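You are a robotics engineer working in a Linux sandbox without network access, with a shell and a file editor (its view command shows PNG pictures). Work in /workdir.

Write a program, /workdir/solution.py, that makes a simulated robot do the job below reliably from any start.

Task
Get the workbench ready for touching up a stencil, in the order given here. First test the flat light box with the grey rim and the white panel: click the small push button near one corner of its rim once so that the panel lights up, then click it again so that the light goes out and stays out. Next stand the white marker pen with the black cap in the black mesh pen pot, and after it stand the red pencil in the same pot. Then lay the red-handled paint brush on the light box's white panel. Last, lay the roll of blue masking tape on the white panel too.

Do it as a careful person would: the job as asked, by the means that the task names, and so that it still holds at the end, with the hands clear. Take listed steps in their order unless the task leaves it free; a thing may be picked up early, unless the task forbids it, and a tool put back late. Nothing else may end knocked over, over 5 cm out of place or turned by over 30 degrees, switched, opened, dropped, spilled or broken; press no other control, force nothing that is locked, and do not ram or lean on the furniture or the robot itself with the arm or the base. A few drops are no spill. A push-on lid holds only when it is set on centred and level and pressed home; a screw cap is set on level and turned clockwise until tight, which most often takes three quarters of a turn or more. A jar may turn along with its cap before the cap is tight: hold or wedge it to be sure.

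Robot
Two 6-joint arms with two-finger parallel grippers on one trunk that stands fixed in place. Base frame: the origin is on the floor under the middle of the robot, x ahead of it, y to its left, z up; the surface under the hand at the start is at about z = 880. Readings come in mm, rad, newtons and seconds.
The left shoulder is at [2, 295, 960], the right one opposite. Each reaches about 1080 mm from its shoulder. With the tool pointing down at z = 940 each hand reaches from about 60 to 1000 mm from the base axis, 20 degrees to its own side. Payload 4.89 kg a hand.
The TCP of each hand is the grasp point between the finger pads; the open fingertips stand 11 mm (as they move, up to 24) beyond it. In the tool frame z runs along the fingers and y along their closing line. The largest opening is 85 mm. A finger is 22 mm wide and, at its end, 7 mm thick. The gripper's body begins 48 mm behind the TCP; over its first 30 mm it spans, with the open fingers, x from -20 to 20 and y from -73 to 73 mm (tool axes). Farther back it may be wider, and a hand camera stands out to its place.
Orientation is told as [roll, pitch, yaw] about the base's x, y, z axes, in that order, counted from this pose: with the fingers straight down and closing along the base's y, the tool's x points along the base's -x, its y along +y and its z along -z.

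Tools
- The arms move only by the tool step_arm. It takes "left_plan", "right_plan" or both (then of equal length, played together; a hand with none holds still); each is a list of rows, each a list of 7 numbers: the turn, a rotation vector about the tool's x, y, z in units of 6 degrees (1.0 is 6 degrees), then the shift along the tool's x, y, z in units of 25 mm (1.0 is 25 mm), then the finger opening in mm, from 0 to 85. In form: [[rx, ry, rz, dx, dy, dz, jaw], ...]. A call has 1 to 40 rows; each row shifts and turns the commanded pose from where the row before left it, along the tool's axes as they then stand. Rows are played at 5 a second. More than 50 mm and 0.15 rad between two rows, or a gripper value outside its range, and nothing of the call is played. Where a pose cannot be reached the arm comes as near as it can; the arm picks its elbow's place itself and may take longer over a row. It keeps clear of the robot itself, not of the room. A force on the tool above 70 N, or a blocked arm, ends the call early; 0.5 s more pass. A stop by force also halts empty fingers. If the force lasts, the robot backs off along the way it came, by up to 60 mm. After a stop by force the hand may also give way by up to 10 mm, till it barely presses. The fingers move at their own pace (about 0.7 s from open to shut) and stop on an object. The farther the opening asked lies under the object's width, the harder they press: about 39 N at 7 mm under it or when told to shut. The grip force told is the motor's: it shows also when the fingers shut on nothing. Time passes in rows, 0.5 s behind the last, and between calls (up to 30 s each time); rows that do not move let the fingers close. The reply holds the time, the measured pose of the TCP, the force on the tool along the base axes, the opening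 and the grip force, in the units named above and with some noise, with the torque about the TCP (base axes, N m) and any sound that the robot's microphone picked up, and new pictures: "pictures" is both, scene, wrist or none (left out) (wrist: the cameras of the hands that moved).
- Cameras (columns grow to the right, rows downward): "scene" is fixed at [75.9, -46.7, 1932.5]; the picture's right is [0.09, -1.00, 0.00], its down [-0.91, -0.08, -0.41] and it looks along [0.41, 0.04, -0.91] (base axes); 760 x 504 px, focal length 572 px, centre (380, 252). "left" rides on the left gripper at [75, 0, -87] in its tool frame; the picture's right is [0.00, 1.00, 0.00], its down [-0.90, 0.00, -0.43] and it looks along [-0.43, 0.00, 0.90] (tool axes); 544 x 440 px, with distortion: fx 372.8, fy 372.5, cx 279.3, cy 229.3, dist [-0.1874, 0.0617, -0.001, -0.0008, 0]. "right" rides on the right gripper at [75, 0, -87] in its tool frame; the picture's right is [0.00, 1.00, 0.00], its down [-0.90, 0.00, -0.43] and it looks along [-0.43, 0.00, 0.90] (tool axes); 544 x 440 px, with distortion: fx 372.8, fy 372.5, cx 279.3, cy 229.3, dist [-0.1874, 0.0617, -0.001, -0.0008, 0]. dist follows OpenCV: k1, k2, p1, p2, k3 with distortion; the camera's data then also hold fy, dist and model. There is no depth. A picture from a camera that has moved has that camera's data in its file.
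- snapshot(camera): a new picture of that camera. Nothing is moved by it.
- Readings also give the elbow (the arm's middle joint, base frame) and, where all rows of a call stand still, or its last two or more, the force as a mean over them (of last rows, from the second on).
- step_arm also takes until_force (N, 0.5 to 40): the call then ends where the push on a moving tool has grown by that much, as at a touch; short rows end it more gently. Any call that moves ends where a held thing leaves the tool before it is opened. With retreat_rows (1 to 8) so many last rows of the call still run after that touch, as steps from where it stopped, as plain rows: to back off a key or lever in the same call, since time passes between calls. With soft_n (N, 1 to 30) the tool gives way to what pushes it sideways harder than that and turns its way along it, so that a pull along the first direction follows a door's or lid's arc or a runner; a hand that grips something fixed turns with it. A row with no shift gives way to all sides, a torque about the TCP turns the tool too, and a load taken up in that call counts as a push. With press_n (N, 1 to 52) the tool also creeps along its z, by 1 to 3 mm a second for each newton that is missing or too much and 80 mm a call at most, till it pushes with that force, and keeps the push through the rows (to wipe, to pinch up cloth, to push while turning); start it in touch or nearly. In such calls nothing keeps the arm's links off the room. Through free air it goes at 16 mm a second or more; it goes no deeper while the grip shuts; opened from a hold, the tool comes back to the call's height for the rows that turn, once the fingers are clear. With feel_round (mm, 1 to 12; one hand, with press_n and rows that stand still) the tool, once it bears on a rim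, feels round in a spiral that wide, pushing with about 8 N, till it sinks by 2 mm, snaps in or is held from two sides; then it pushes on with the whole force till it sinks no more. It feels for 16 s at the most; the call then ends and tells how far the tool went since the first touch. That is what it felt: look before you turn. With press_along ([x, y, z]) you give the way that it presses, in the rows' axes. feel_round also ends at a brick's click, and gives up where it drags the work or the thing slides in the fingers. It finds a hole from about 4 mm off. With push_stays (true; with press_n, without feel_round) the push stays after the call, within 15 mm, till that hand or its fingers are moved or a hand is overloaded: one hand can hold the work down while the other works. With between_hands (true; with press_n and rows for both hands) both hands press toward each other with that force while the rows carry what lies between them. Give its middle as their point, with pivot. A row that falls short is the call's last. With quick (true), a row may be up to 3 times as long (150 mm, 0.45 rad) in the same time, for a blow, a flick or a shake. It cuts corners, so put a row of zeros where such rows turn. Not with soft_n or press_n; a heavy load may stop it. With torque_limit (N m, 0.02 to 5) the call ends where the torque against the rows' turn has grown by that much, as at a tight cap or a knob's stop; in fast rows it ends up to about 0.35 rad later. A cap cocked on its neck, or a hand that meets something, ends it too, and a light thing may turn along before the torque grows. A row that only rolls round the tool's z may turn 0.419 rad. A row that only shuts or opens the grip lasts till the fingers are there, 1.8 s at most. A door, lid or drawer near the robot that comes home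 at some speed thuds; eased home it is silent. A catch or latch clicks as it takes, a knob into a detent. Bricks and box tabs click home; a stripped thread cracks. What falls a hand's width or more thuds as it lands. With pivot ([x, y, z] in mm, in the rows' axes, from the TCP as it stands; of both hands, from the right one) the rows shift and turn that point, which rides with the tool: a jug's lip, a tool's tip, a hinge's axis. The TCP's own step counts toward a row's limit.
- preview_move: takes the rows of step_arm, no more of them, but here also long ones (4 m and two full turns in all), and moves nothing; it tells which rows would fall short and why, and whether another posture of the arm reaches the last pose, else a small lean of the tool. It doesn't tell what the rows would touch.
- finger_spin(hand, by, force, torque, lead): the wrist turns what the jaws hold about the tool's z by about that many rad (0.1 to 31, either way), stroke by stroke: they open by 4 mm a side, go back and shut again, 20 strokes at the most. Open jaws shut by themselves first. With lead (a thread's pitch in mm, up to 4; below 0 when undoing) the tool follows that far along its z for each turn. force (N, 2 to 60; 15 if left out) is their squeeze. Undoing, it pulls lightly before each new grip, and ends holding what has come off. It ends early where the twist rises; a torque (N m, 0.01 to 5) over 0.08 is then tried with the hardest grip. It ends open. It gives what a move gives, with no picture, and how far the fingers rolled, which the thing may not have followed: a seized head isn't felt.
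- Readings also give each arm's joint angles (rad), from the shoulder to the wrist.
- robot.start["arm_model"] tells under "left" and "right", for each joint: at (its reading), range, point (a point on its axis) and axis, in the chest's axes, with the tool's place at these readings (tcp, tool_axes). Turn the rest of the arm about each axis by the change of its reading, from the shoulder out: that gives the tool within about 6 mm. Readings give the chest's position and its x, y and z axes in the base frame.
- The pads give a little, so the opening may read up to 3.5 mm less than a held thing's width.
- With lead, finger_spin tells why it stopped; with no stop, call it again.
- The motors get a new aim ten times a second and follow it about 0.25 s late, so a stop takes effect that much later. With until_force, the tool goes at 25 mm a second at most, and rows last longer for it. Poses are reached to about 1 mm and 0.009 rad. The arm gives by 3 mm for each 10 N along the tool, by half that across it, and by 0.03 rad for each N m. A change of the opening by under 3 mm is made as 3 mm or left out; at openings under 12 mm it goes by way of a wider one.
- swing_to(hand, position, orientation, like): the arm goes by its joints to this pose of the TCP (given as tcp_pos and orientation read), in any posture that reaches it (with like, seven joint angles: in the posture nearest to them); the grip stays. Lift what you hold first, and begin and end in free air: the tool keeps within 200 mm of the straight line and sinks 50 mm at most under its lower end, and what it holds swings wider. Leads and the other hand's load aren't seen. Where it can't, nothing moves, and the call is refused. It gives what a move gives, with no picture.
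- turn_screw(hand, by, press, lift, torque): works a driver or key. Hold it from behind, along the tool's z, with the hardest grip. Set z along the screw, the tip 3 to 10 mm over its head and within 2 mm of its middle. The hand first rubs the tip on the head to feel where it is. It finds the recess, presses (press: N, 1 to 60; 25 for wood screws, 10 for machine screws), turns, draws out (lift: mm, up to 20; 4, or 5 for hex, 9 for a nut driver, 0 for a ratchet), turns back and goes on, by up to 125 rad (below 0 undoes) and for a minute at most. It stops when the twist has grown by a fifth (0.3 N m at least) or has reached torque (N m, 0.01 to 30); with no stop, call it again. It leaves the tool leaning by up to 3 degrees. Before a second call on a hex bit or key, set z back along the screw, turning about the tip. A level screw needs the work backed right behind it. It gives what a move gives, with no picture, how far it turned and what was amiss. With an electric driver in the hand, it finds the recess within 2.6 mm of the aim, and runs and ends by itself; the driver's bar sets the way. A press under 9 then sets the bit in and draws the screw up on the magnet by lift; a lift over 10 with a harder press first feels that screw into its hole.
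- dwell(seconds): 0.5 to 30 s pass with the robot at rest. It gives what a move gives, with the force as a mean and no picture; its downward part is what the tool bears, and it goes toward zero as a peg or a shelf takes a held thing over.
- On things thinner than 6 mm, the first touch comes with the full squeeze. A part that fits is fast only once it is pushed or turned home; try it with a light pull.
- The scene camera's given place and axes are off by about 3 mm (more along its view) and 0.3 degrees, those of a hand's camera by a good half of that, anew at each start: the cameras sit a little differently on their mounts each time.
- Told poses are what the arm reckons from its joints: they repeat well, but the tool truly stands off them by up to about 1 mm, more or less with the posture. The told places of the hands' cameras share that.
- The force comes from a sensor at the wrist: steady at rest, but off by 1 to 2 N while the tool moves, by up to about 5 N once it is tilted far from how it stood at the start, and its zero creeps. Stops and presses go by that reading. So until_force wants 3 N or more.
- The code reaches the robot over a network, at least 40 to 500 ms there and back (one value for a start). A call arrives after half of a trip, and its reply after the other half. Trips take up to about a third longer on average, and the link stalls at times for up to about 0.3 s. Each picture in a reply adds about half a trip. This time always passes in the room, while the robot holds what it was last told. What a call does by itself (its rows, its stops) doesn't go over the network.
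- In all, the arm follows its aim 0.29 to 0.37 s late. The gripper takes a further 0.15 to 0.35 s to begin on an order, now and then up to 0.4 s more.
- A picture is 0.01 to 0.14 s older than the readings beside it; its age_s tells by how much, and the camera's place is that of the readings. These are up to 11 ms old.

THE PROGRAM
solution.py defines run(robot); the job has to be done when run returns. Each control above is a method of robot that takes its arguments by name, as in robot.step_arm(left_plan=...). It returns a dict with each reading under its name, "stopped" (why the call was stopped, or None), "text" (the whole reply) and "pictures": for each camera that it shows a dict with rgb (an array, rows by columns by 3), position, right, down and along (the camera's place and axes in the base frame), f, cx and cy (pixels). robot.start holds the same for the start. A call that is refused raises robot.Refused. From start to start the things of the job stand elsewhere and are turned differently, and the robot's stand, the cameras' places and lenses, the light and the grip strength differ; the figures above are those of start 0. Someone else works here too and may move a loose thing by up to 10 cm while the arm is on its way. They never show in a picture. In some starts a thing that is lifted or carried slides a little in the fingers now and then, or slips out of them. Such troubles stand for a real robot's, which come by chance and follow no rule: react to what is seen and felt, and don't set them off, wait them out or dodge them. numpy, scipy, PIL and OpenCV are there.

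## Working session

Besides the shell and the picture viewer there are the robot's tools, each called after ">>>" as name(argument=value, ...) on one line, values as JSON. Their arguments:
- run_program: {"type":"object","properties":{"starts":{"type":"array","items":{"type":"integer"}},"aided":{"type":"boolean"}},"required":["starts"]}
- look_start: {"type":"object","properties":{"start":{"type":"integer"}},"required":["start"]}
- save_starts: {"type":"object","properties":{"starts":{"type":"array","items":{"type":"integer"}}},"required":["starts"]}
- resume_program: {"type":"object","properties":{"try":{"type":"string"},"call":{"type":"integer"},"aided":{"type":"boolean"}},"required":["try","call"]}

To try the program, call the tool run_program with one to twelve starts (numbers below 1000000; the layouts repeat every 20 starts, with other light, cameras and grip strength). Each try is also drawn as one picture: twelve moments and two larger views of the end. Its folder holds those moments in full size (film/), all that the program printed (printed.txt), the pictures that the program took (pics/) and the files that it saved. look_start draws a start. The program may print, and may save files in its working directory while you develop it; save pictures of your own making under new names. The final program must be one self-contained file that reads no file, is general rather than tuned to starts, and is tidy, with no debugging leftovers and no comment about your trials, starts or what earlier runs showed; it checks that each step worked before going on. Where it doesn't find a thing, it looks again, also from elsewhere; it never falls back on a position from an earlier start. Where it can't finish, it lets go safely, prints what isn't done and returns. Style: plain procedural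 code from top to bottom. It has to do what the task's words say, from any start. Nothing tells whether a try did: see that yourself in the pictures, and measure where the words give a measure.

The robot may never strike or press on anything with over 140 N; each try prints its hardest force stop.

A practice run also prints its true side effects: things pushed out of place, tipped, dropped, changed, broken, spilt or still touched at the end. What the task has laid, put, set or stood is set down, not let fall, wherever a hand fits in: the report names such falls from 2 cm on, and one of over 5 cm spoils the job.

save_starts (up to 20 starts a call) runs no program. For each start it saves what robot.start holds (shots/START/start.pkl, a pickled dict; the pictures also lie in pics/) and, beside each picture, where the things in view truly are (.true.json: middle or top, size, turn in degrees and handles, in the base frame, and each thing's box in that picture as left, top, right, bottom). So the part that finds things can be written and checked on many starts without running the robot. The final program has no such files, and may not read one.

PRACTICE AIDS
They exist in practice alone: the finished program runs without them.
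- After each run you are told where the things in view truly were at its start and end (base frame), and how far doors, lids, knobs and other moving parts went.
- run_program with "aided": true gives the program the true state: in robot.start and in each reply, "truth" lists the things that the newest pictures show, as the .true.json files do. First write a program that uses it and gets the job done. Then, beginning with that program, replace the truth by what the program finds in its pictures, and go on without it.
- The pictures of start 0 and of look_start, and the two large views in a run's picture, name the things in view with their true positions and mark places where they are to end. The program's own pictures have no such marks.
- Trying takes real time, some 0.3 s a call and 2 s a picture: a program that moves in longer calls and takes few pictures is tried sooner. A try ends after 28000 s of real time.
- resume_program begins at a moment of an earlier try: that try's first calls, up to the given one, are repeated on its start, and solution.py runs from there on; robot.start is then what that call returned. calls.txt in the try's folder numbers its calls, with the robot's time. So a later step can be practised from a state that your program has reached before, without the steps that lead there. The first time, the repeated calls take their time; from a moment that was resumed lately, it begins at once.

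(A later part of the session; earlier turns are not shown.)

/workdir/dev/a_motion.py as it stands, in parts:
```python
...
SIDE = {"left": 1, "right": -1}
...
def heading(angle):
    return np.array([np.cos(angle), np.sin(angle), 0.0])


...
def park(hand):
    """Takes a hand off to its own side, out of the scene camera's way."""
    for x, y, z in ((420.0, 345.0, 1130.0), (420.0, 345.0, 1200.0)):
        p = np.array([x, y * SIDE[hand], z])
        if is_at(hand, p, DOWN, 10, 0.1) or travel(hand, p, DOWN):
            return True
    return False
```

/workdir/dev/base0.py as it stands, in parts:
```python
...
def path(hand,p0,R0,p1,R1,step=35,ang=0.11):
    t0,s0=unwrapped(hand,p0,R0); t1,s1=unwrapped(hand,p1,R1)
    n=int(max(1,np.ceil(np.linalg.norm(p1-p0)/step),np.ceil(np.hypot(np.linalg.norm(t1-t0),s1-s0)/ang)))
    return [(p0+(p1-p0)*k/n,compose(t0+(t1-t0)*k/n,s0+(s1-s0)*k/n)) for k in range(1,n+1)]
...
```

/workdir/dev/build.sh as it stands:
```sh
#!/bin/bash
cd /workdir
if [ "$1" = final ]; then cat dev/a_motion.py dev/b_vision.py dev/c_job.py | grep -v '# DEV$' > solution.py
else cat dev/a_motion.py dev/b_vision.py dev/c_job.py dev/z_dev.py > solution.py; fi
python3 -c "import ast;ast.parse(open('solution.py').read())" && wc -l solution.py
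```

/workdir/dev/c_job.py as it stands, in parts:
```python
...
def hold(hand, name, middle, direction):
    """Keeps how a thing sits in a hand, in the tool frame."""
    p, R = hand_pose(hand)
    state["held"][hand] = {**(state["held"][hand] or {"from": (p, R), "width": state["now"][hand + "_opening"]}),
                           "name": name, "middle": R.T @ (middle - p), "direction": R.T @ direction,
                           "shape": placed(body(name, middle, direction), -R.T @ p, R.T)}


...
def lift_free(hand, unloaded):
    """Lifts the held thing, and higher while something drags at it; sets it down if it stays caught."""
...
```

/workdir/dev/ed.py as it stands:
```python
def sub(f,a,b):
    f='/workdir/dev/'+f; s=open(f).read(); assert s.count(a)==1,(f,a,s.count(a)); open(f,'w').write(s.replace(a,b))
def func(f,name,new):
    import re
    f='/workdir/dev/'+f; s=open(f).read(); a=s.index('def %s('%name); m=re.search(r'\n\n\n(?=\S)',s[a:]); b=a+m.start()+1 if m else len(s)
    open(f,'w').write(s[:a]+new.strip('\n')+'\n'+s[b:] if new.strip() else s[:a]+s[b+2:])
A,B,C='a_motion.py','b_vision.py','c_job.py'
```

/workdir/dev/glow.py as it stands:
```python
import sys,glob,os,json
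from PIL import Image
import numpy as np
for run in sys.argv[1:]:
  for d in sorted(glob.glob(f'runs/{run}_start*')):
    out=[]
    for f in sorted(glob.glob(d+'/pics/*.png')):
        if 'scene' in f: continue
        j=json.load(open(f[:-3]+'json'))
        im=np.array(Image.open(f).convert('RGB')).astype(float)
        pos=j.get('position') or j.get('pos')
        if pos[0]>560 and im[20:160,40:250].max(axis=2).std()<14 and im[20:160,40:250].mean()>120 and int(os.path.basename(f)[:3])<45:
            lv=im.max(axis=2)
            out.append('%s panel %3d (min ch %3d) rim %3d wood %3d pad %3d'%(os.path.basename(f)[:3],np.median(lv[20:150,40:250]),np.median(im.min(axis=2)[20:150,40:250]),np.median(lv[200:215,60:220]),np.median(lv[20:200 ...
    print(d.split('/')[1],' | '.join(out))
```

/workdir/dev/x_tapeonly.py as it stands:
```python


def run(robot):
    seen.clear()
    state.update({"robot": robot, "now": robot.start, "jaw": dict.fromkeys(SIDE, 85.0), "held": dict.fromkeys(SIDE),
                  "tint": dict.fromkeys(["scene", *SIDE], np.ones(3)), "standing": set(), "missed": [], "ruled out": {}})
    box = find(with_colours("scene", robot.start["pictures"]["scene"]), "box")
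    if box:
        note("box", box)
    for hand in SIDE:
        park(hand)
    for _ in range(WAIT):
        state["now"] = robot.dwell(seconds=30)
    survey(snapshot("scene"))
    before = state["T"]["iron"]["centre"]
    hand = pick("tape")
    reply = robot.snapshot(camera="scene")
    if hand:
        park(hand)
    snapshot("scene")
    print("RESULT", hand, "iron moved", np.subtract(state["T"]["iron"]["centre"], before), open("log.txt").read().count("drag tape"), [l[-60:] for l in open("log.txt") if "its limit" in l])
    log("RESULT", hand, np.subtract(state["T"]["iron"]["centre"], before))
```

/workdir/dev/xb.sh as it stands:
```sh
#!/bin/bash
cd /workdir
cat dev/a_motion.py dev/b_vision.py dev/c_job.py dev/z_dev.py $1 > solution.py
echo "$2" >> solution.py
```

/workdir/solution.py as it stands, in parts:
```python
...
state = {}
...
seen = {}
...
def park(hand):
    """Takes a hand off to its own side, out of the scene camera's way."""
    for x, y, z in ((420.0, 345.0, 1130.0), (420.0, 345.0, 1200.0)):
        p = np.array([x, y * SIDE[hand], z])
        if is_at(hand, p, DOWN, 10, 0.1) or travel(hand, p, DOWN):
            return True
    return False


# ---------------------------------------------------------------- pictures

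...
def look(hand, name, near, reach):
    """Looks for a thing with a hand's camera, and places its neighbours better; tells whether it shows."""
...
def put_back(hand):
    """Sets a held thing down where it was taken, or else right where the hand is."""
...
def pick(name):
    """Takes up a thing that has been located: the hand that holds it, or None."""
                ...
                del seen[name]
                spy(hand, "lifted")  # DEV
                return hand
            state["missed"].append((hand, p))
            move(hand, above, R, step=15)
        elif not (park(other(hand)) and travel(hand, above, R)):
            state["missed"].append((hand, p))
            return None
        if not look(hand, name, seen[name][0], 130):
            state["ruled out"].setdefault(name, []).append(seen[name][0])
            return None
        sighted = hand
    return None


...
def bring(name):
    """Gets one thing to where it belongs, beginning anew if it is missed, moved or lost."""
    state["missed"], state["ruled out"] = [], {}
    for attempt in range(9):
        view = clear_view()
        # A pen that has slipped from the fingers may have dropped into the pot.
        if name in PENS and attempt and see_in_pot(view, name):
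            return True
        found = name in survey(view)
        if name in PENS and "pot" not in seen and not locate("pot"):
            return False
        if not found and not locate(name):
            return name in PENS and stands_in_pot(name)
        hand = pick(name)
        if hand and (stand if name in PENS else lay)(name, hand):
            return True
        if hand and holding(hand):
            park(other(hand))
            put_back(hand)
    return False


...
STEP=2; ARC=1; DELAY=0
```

>>> resume_program(try="020_start102", call=92, aided=true)

```text
start 102: the program ran to its end; ended at 272 s after 5 calls; force stops 0; side effects: masking tape is still touched; picture: runs/044_start102/film.png
truly, at the start (base frame, mm): light box power button middle [770.0, 55.0, 902.0], slid to -0.0 (shut 0.0, open 2.0); black marker middle [398.0, 5.0, 888.0], turned 90.0 degrees; pen pot middle [400.0, 90.0, 929.0], turned -21.0 degrees; pencil middle [397.0, -223.0, 884.0], turned 84.0 degrees; paint brush middle [280.0, -37.0, 888.0], turned 98.0 degrees; light box top top [621.0, -110.0, 902.0], turned 90.0 degrees; masking tape middle [277.0, 201.0, 903.0], turned 77.0 degrees; iron heat dial middle [540.0, 235.0, 967.0], turned to 0.0 degrees (shut 0.0, open 270.0); iron middle [555.0, 235.0, 964.0], turned 180.0 degrees; funnel middle [725.0, 210.0, 1492.0], turned -90.0 degrees; marker cap middle [448.0, 5.0, 888.0], turned 90.0 degrees; ceramic iron rest middle [555.0, 235.0, 884.0], turned 90.0 degrees; iron cord middle [569.0, 293.0, 901.0]; light box middle [630.0, -110.0, 891.0], turned 90.0 degrees; iron plug middle [838.0, 210.0, 1060.0], turned -90.0 degrees; mixing cup middle [345.0, 450.0, 928.0], turned 90.0 degrees
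truly, at the end (base frame, mm): light box power button middle [770.0, 55.0, 902.0], slid to -0.0 (shut 0.0, open 2.0); black marker middle [415.0, 84.0, 945.0], turned 0.0 degrees; pen pot middle [400.0, 90.0, 929.0], turned -21.0 degrees; pencil middle [416.0, 96.0, 955.0], turned 174.0 degrees; paint brush middle [576.0, -159.0, 910.0], turned 92.0 degrees; light box top top [621.0, -110.0, 902.0], turned 90.0 degrees; masking tape middle [276.0, 199.0, 1054.0], turned 73.0 degrees; marker cap middle [431.0, 78.0, 993.0], turned 0.0 degrees; iron heat dial middle [541.0, 240.0, 967.0], turned to 0.0 degrees (shut 0.0, open 270.0); iron middle [556.0, 240.0, 964.0], turned 178.0 degrees; spare black shirt panel middle [529.0, -535.0, 880.0], its own corners [[793.0, -736.0, 880.0], [798.0, -338.0, 880.0], [264.0, -363.0, 880.0], [264.0, -700.0, 880.0]], 100% lying open; ceramic iron rest middle [555.0, 235.0, 884.0], turned 90.0 degrees; stirring stick middle [270.0, 450.0, 882.0], turned 90.0 degrees; iron cord middle [561.0, 285.0, 903.0]; light box middle [630.0, -110.0, 891.0], turned 90.0 degrees
truly, parts that move: light box power button slides from 0 (shut) to 2 (open) mm: -0 at the start, -0 to -0 on the way, -0 at the end; iron heat dial turns from 0 (shut) to 270 (open) degrees: 0 at the start, 0 to 0 on the way, 0 at the end
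RESULT 2 1 iron [1. 5.] cord z [884.0, 914.0] [-0.7 -0.2 -0.9] [[-0.2, -0.5, -1.1], '', [-0.6, -0.1, -0.9], '']
```

```bash
cd /workdir && ls runs | tail -5 && grep -n "STEP\b" dev/a_motion.py dev/c_job.py | cut -c1-150; python3 - <<'E'
import cv2,numpy as np,glob
ims=[]
for r in ('041_start103','042_start107','043_start123','044_start102'):
    f=sorted(glob.glob(f'runs/{r}/pics/*_scene.png'))[-1]
    im=cv2.resize(cv2.imread(f)[20:420,60:460],(450,450),interpolation=cv2.INTER_CUBIC); cv2.putText(im,r,(5,20),0,0.7,(0,255,255),2); ims.append(im)
cv2.imwrite('/tmp/a.png',np.hstack(ims))
E
```

```text
040_start102
041_start103
042_start107
043_start123
044_start102
dev/c_job.py:322:        heights = [*np.arange(hand_pose(hand)[0][2] - p[2], goal, STEP)[1:], goal]
dev/c_job.py:638:            log("STEP", name)  # DEV
dev/c_job.py:643:            log("STEP final")  # DEV
```

View /workdir/runs/042_start107/film.png

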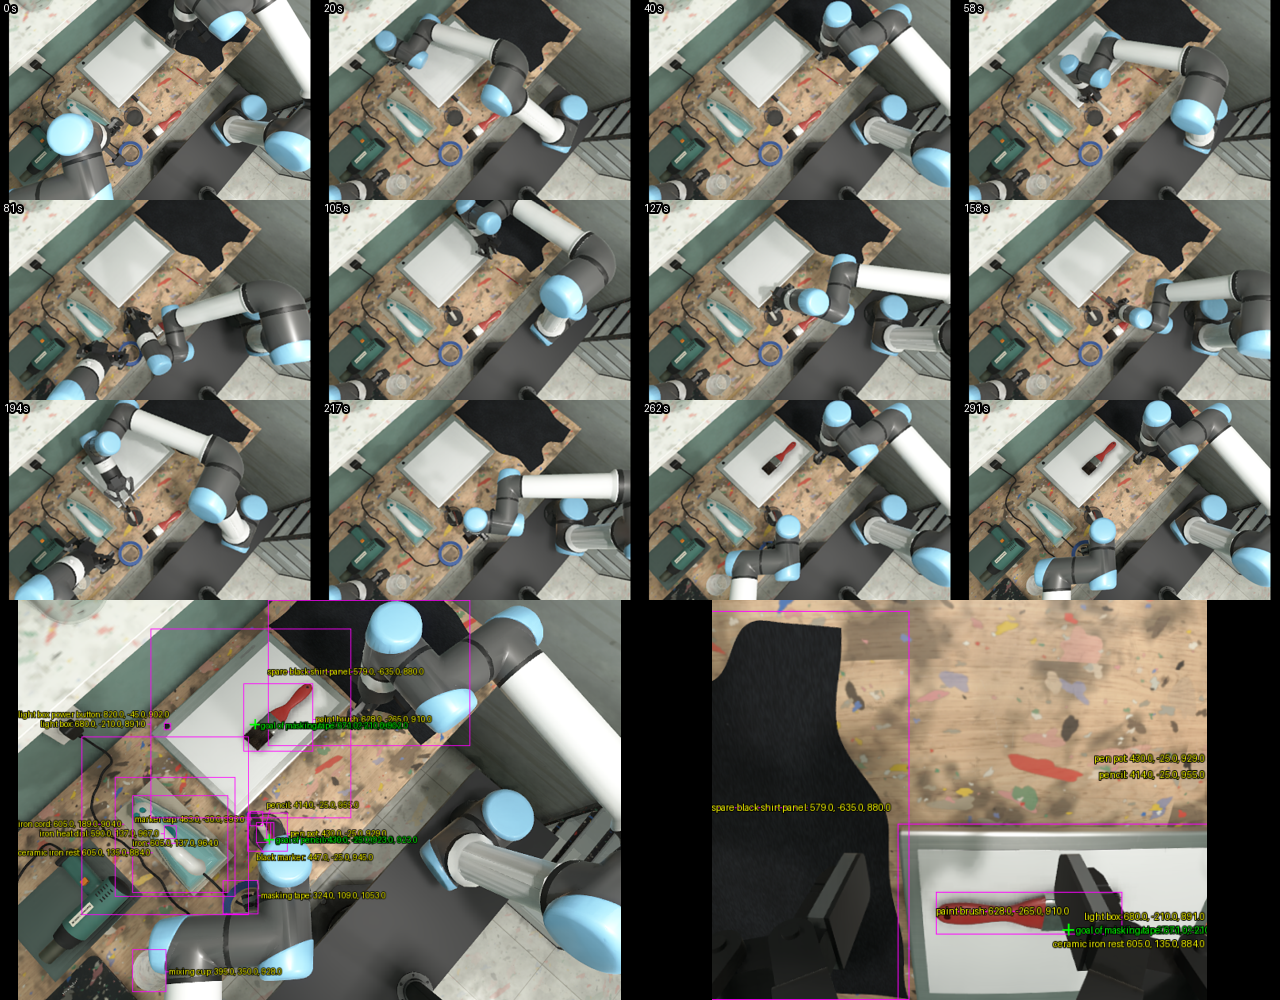

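```bash
cd /workdir && cat runs/02[2-8]*/log.txt | grep "^drag" | awk '{if($4>m[$2])m[$2]=$4; n[$2]++} END{for(k in m)print k,n[k],m[k]}'
python3 - <<'E'
import sys; sys.path.insert(0,'dev')
from ed import *
sub(C,"goal, STEP)[1:]","goal, 2.0)[1:]")
sub(C,'''            return True
    put_back(hand)
    return False
''','''            return True
    put_back(hand)
    state["caught"].add(name)
    return False
''')
sub(C,'''        if not look(hand, name, seen[name][0], 130):
            state["ruled out"]''','''        if name in state["caught"]:
            return None
        if not look(hand, name, seen[name][0], 130):
            state["ruled out"]''')
sub(C,'''        hand = pick(name)
''','''        hand = pick(name)
        if name in state["caught"]:
            print(f"The {name} is caught on something, and pulling harder would drag that along.")
            return False
''')
sub(C,'''"missed": [],
                  "ruled out": {}})''','''"missed": [],
                  "ruled out": {}, "caught": set()})''')
E
sed -i 's/"ruled out": {}})/"ruled out": {}, "caught": set()})/' dev/x_tapeonly.py
dev/build.sh final && awk 'length>120' solution.py; diff dev/final_v4.py solution.py
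```

```text
tape 29 3.6
pencil 34 2.0
marker 28 1.7
brush 30 2.5
1377 solution.py
40c40,42
< # How far a thing is lifted straight up before it is carried; the roll may have to shed the iron's cord.
---
> # Where the cord leaves the iron, in the iron's own axes.
> CORD_OUTLET = np.array([-140.0, 0.0, 63.0])
> # How far a thing is lifted before it is carried; the roll may have to shed the iron's cord.
978a981,993
> def rise(name, height):
>     """The shift that lifts a thing by this height.
> 
>     The roll swings round the cord's outlet at first, so that a cord that sticks in it is neither rammed nor pulled.
>     """
>     if name != "tape" or "iron" not in seen:
>         return height * UP
>     away = seen["tape"][0] - seen["iron"][0] - flat_axes(seen["iron"][1]) @ CORD_OUTLET
>     span = abs(np.linalg.norm(away[:2]) - TAPE_OUTER)
>     swing = np.sqrt(span ** 2 + max(height * (-2 * away[2] - height), 0)) - span
>     return height * UP + swing * flat_axes(away)[:, 0]
> 
> 
983c998
<     options = []
---
>     lifts, options = [rise(name, height) for height in range(30, int(LIFT[name]) + 1, 30)], []
990c1005
<                 gap = clearance(room, [*approach, (p + LIFT[name] * UP, R)])
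---
>                 gap = clearance(room, approach + [(p + lift, R) for lift in lifts])
1035,1039c1050,1054
<     """Lifts the held thing straight up, and higher while something drags at it; sets it down if it stays caught."""
<     p, R = hand_pose(hand)
<     least = LIFT[state["held"][hand]["name"]]
<     for height in least + np.array([0, 0, 20, 40, 60, 60]):
<         stopped = move(hand, p + height * UP, R, step=3)
---
>     """Lifts the held thing, and higher while something drags at it; sets it down if it stays caught."""
>     (p, R), name = hand_pose(hand), state["held"][hand]["name"]
>     for goal in LIFT[name] + np.array([0, 0, 20, 40, 60, 60]):
>         heights = [*np.arange(hand_pose(hand)[0][2] - p[2], goal, 2.0)[1:], goal]
>         stopped = play(hand, [(p + rise(name, height), R) for height in heights])
1045a1061
>     state["caught"].add(name)
1142a1159,1160
>         if name in state["caught"]:
>             return None
1312a1331,1333
>         if name in state["caught"]:
>             print(f"The {name} is caught on something, and pulling harder would drag that along.")
>             return False
1331c1352
<                   "ruled out": {}})
---
>                   "ruled out": {}, "caught": set()})
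```

```bash
cd /workdir && python3 dev/glow.py 032 2>&1 | tail -14
```

```text
032_start400 008 panel 251 (min ch 247) rim 154 wood 154 pad 108 | 014 panel 255 (min ch 254) rim 122 wood 112 pad 166 | 021 panel 246 (min ch 243) rim 153 wood 152 pad 107
032_start401 008 panel 205 (min ch 198) rim 123 wood 135 pad 112 | 014 panel 255 (min ch 251) rim 108 wood 109 pad 165 | 021 panel 211 (min ch 205) rim 129 wood 142 pad 116
032_start402 008 panel 188 (min ch 185) rim 115 wood 115 pad  84 | 014 panel 231 (min ch 229) rim  94 wood  88 pad 130 | 021 panel 209 (min ch 205) rim 128 wood 129 pad  90
032_start403 008 panel 218 (min ch 209) rim 137 wood 134 pad 115 | 014 panel 255 (min ch 251) rim 102 wood  93 pad 153 | 021 panel 222 (min ch 213) rim 138 wood 135 pad 116
032_start404 014 panel 255 (min ch 254) rim 112 wood  99 pad 142 | 021 panel 246 (min ch 241) rim 147 wood 141 pad  96
032_start405 008 panel 190 (min ch 187) rim 119 wood 117 pad  98 | 014 panel 250 (min ch 244) rim  97 wood  88 pad 145 | 021 panel 187 (min ch 184) rim 117 wood 115 pad  97
032_start406 008 panel 245 (min ch 227) rim 154 wood 145 pad  98 | 010 panel 250 (min ch 232) rim 152 wood 147 pad 103 | 017 panel 255 (min ch 254) rim 115 wood 102 pad 155 | 023 panel 237 (min ch 219) rim 145 wood 139 pad  98
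032_start407 009 panel 206 (min ch 194) rim 124 wood 138 pad 119 | 015 panel 254 (min ch 240) rim  96 wood  96 pad 150 | 022 panel 189 (min ch 178) rim 115 wood 126 pad 107
032_start408 008 panel 199 (min ch 187) rim 133 wood 117 pad 110 | 010 panel 221 (min ch 207) rim 145 wood 126 pad 124 | 017 panel 236 (min ch 224) rim 110 wood  88 pad 164 | 024 panel 202 (min ch 189) rim 132 wood 114 pad 112
032_start409 007 panel 211 (min ch 203) rim 134 wood 149 pad 113 | 013 panel 255 (min ch 253) rim 107 wood 106 pad 157 | 020 panel 217 (min ch 208) rim 137 wood 146 pad 115
```

```bash
cd /workdir && for k in brush pencil marker tape; do echo $k $(cat runs/02[2-8]*/log.txt | grep "^drag $k" | awk '{print $4}' | sort -n | tail -12); done; ls runs/032_start404/pics | grep png | head -9; cat dev/glow.py | head -30; grep -B8 -h "^drag brush 30.0 2.[2-9]" runs/02[2-8]*/log.txt | cut -c1-130 | head -30
```

```text
brush 1.5 1.5 1.5 1.7 1.7 1.8 1.8 2.0 2.3 2.3 2.4 2.5
pencil 1.1 1.1 1.2 1.2 1.2 1.3 1.3 1.4 1.4 1.4 1.9 2.0
marker 0.8 0.9 0.9 0.9 1.0 1.1 1.2 1.3 1.3 1.4 1.7 1.7
tape 1.6 1.7 1.7 1.7 1.8 1.8 1.9 1.9 1.9 1.9 2.0 3.6
000_left.png
000_right.png
000_scene.png
004_scene.png
005_scene.png
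008_left.png
014_left.png
021_left.png
025_scene.png
import sys,glob,os,json
from PIL import Image
import numpy as np
for run in sys.argv[1:]:
  for d in sorted(glob.glob(f'runs/{run}_start*')):
    out=[]
    for f in sorted(glob.glob(d+'/pics/*.png')):
        if 'scene' in f: continue
        j=json.load(open(f[:-3]+'json'))
        im=np.array(Image.open(f).convert('RGB')).astype(float)
        pos=j.get('position') or j.get('pos')
        if pos[0]>560 and im[20:160,40:250].max(axis=2).std()<14 and im[20:160,40:250].mean()>120 and int(os.path.basename(f)[:3])<45:
            lv=im.max(axis=2)
            out.append('%s panel %3d (min ch %3d) rim %3d wood %3d pad %3d'%(os.path.basename(f)[:3],np.median(lv[20:150,40:250]),np.median(im.min(axis=2)[20:150,40:250]),np.median(lv[200:215,60:220]),np.median(lv[20:200,400:480]),np.median(lv[275:310,262:272])))
    print(d.split('/')[1],' | '.join(out))
  t273 r [ 239.3  -65.7 1002.2] err [0.1 0.  0.1] F [0.6, -1.5, -0.3] jaw 71.3 0.0 
  t278 r [238.7 -65.2 908.7] err [ 0.1  0.6 -1.2] F [0.5, -1.3, 0.0] jaw 71.3 0.1 
PIC 31 right
    see right brush low (0.78, 0.78) ([239.0, -99.0, 888.0], [0.01, 1.0, 0.0]) ERR [-1.  1.  0.] tilt 0/90
  t280 r [238.7 -66.4 902.5] err [ 0.1 -0.6  0.6] F [0.4, -0.7, 0.4] jaw 71.3 0.1 
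  t282 r [238.7 -66.4 902.6] err [0.  0.  0.1] F [0.3, -1.0, 0.6] jaw 51.1 24.4 
  t284 r [238.4 -66.5 932.7] err [-0.3 -0.1  0.1] F [0.6, 0.1, -1.9] jaw 51.1 25.5 
  t286 r [238.4 -66.5 932.6] err [ 0.   0.  -0.1] F [0.5, 0.1, -1.9] jaw 51.1 24.3 
drag brush 30.0 2.3
--
  t188 r [ 234.3 -255.5 1001.6] err [0.1 0.  0. ] F [0.7, 0.9, 0.6] jaw 71.3 0.0 
  t193 r [ 234.7 -255.5  910.6] err [ 0.5 -0.3  0.7] F [0.4, -0.1, 0.5] jaw 71.3 0.0 
PIC 22 right
    see right brush low (0.53, 0.78) ([233.0, -223.0, 888.0], [0.01, -1.0, 0.0]) ERR [ 0. -3.  0.] tilt 0/90
  t195 r [ 234.  -254.8  902.2] err [-0.2  0.4  0.3] F [-0.3, -0.3, 0.9] jaw 71.3 0.0 
  t197 r [ 234.1 -254.7  902.3] err [0.1 0.1 0.1] F [-0.2, -0.6, 4.4] jaw 50.8 43.7 
  t200 r [ 233.3 -255.   932.3] err [-0.8 -0.3  0. ] F [-0.4, -0.6, 0.0] jaw 50.8 43.2 
  t201 r [ 233.3 -255.   932.3] err [0. 0. 0.] F [-0.5, -0.8, -0.5] jaw 50.8 43.3 
drag brush 30.0 2.4
--
  t199 r [ 341.6 -116.8 1002.1] err [0.  0.1 0. ] F [-0.6, 1.5, -0.1] jaw 70.8 0.1 
  t204 r [ 341.8 -116.6  908.7] err [-0.   0.4 -1.2] F [-0.5, 0.1, -0.2] jaw 70.8 0.0 
PIC 24 right
    see right brush low (0.79, 0.78) ([341.0, -151.0, 888.0], [0.01, 1.0, 0.0]) ERR [ 1. -1.  0.] tilt 0/90
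  t206 r [ 341.7 -117.9  901.7] err [-0.1 -0.9 -0.2] F [-0.4, 0.1, -0.3] jaw 70.8 0.1 
  t208 r [ 342.1 -117.6  902.1] err [0.4 0.3 0.4] F [-1.3, 0.5, 0.0] jaw 51.1 38.3 
  t211 r [ 341.7 -117.2  931.6] err [-0.4  0.4 -0.5] F [-0.8, -0.4, -1.9] jaw 51.1 37.7 
  t213 r [ 341.8 -117.2  931.6] err [0.1 0.  0. ] F [-0.8, -0.4, -1.7] jaw 51.1 37.8 
drag brush 30.0 2.5
--
```

```bash
cd /workdir && python3 - <<'E'
import sys; sys.path.insert(0,'dev')
from ed import *
sub(C,'''    put_back(hand)
    state["caught"].add(name)
''','''    put_back(hand)
    if drag > 5:
        state["caught"].add(name)
''')
E
cat > dev/x_caught.py <<'E'


def run(robot):
    seen.clear()
    state.update({"robot": robot, "now": robot.start, "jaw": {"left": 0.0, "right": 85.0}, "held": dict.fromkeys(SIDE),
                  "tint": dict.fromkeys(["scene", *SIDE], np.ones(3)), "standing": set(), "missed": [], "ruled out": {}, "caught": set()})
    seen["box"] = (np.array([680., -60, 902]), heading(0))
    seen["iron"] = (np.array([605., 285, 898]), heading(0))
    seen["pot"] = (np.array([348., 144, 880]), heading(0))
    p, R = hand_pose("left")
    p0 = np.array([289.1, 223.4, 914.9])
    seen["tape"] = (np.array([324., 258, 906]), -R[:, 2])
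    hold("left", "tape", seen["tape"][0] + p - p0, -R[:, 2])
    state["held"]["left"]["from"] = (p0, R)
    global hand_pose
    real, first = hand_pose, [True]

    def once(hand):
        if first:
            first.pop()
            return p0, R
        return real(hand)
    hand_pose = once
    print(lift_free("left", np.array([0., 0.5, 0.7])), state["caught"])
    park("left")
    print([l.strip() for l in open("log.txt") if l.startswith("drag")])
E
dev/xb.sh dev/x_caught.py ''; python3 - <<'E'
import cv2,numpy as np
d='runs/032_start404/pics/'
cv2.imwrite('/tmp/a.png',np.hstack([cv2.resize(cv2.imread(d+k+'_left.png'),(408,330)) for k in ('008','014','021')]))
E
```

```text
(no output)
```

>>> resume_program(try="032_start403", call=102, aided=true)

```text
start 403: the program crashed; ended at 257 s after 0 calls; force stops 0; side effects: masking tape is still touched; picture: runs/045_start403/film.png
truly, at the start (base frame, mm): light box power button middle [820.0, 105.0, 902.0], slid to -0.0 (shut 0.0, open 2.0); black marker middle [448.0, 55.0, 888.0], turned 90.0 degrees; pen pot middle [348.0, 144.0, 929.0], turned -98.0 degrees; pencil middle [420.0, -180.0, 884.0], turned 90.0 degrees; paint brush middle [347.0, -91.0, 888.0], turned -81.0 degrees; light box top top [671.0, -60.0, 902.0], turned 90.0 degrees; masking tape middle [324.0, 258.0, 906.0], turned 73.0 degrees; marker cap middle [498.0, 55.0, 888.0], turned 90.0 degrees; light box middle [680.0, -60.0, 891.0], turned 90.0 degrees; iron heat dial middle [590.0, 285.0, 967.0], turned to 0.0 degrees (shut 0.0, open 270.0)
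truly, at the end (base frame, mm): light box power button middle [820.0, 105.0, 902.0], slid to -0.0 (shut 0.0, open 2.0); black marker middle [362.0, 154.0, 945.0], turned 26.0 degrees; pen pot middle [347.0, 147.0, 929.0], turned -98.0 degrees; pencil middle [358.0, 134.0, 955.0], turned 157.0 degrees; paint brush middle [620.0, -101.0, 910.0], turned -90.0 degrees; light box top top [671.0, -60.0, 902.0], turned 90.0 degrees; masking tape middle [319.0, 258.0, 1051.0], turned 69.0 degrees; marker cap middle [378.0, 157.0, 993.0], turned 26.0 degrees; iron cord middle [582.0, 310.0, 952.0]; mixing cup middle [395.0, 500.0, 928.0], turned 90.0 degrees; stirring stick middle [320.0, 500.0, 882.0], turned 90.0 degrees; iron heat dial middle [598.0, 288.0, 967.0], turned to 0.0 degrees (shut 0.0, open 270.0); spare black shirt panel middle [579.0, -485.0, 880.0], its own corners [[843.0, -686.0, 880.0], [848.0, -288.0, 880.0], [314.0, -313.0, 880.0], [314.0, -650.0, 880.0]], 100% lying open; iron middle [613.0, 288.0, 964.0], turned -180.0 degrees; ceramic iron rest middle [605.0, 285.0, 884.0], turned 90.0 degrees; kitchen scale tare button middle [339.0, 625.0, 899.0], slid to -0.0 (shut 0.0, open 2.0)
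truly, parts that move: light box power button slides from 0 (shut) to 2 (open) mm: -0 at the start, -0 to -0 on the way, -0 at the end; iron heat dial turns from 0 (shut) to 270 (open) degrees: 0 at the start, 0 to 0 on the way, 0 at the end; kitchen scale tare button slides from 0 (shut) to 2 (open) mm: -0 at the start, -0 to -0 on the way, -0 at the end
Traceback (most recent call last):
  File "solution.py", line 1464
    global hand_pose
    ^^^^^^^^^^^^^^^^
SyntaxError: name 'hand_pose' is used prior to global declaration
```

View /tmp/a.png

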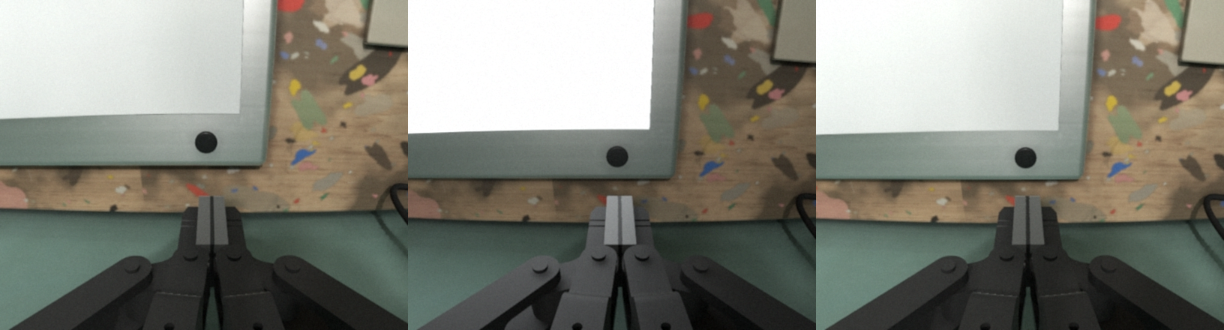

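```bash
cd /workdir && python3 - <<'E'
s=open('dev/x_caught.py').read()
s=s.replace("    global hand_pose\n","").replace("def run(robot):\n","def run(robot):\n    global hand_pose\n")
open('dev/x_caught.py','w').write(s)
E
dev/xb.sh dev/x_caught.py '' && python3 -m py_compile solution.py && echo ok
```

```text
ok
```

>>> resume_program(try="032_start403", call=102, aided=true)

```text
start 403: the program ran to its end; ended at 292 s after 17 calls; force stops 0; side effects: none; picture: runs/046_start403/film.png
truly, at the start (base frame, mm): light box power button middle [820.0, 105.0, 902.0], slid to -0.0 (shut 0.0, open 2.0); black marker middle [448.0, 55.0, 888.0], turned 90.0 degrees; pen pot middle [348.0, 144.0, 929.0], turned -98.0 degrees; pencil middle [420.0, -180.0, 884.0], turned 90.0 degrees; paint brush middle [347.0, -91.0, 888.0], turned -81.0 degrees; light box top top [671.0, -60.0, 902.0], turned 90.0 degrees; masking tape middle [324.0, 258.0, 906.0], turned 73.0 degrees; marker cap middle [498.0, 55.0, 888.0], turned 90.0 degrees; light box middle [680.0, -60.0, 891.0], turned 90.0 degrees; iron heat dial middle [590.0, 285.0, 967.0], turned to 0.0 degrees (shut 0.0, open 270.0)
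truly, at the end (base frame, mm): light box power button middle [820.0, 105.0, 902.0], slid to -0.0 (shut 0.0, open 2.0); black marker middle [362.0, 154.0, 945.0], turned 26.0 degrees; pen pot middle [347.0, 147.0, 929.0], turned -98.0 degrees; pencil middle [358.0, 134.0, 955.0], turned 157.0 degrees; paint brush middle [620.0, -101.0, 910.0], turned -90.0 degrees; light box top top [671.0, -60.0, 902.0], turned 90.0 degrees; masking tape middle [325.0, 260.0, 896.0], turned 66.0 degrees; marker cap middle [378.0, 157.0, 993.0], turned 26.0 degrees; iron heat dial middle [598.0, 287.0, 967.0], turned to 0.0 degrees (shut 0.0, open 270.0); mixing cup middle [395.0, 500.0, 928.0], turned 90.0 degrees; iron cord middle [582.0, 309.0, 911.0]; iron middle [613.0, 287.0, 964.0], turned -179.0 degrees; stirring stick middle [320.0, 500.0, 882.0], turned 90.0 degrees; ceramic iron rest middle [605.0, 285.0, 884.0], turned 90.0 degrees; spare black shirt panel middle [579.0, -485.0, 880.0], its own corners [[843.0, -686.0, 880.0], [848.0, -288.0, 880.0], [314.0, -313.0, 880.0], [314.0, -650.0, 880.0]], 100% lying open; heat gun switch middle [659.0, 494.0, 932.0], slid to -0.0 (shut 0.0, open 12.0)
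truly, parts that move: light box power button slides from 0 (shut) to 2 (open) mm: -0 at the start, -0 to -0 on the way, -0 at the end; iron heat dial turns from 0 (shut) to 270 (open) degrees: 0 at the start, 0 to 0 on the way, 0 at the end; kitchen scale tare button slides from 0 (shut) to 2 (open) mm: -0 at the start, -0 to -0 on the way, -0 at the end; heat gun switch slides from 0 (shut) to 12 (open) mm: -0 at the start, -0 to -0 on the way, -0 at the end
False {'tape'}
['drag tape 150.0 3.4', 'drag tape 150.0 3.5', 'drag tape 170.0 4.5', 'drag tape 190.0 5.1', 'drag tape 210.0 5.3', 'drag tape 210.0 5.2']
```

```bash
cd /workdir && python3 - <<'E'
import sys; sys.path.insert(0,'dev')
from ed import *
sub(C,"    if drag > 5:\n","    if drag > 4:\n")
E
dev/build.sh final && cp solution.py dev/final_v5.py && awk 'length>120' solution.py; grep -n -i -E "# DEV|truth|open\(|pickle|[^.]log\(|trial" solution.py; python3 -c "import solution"
```

```text
1378 solution.py
```

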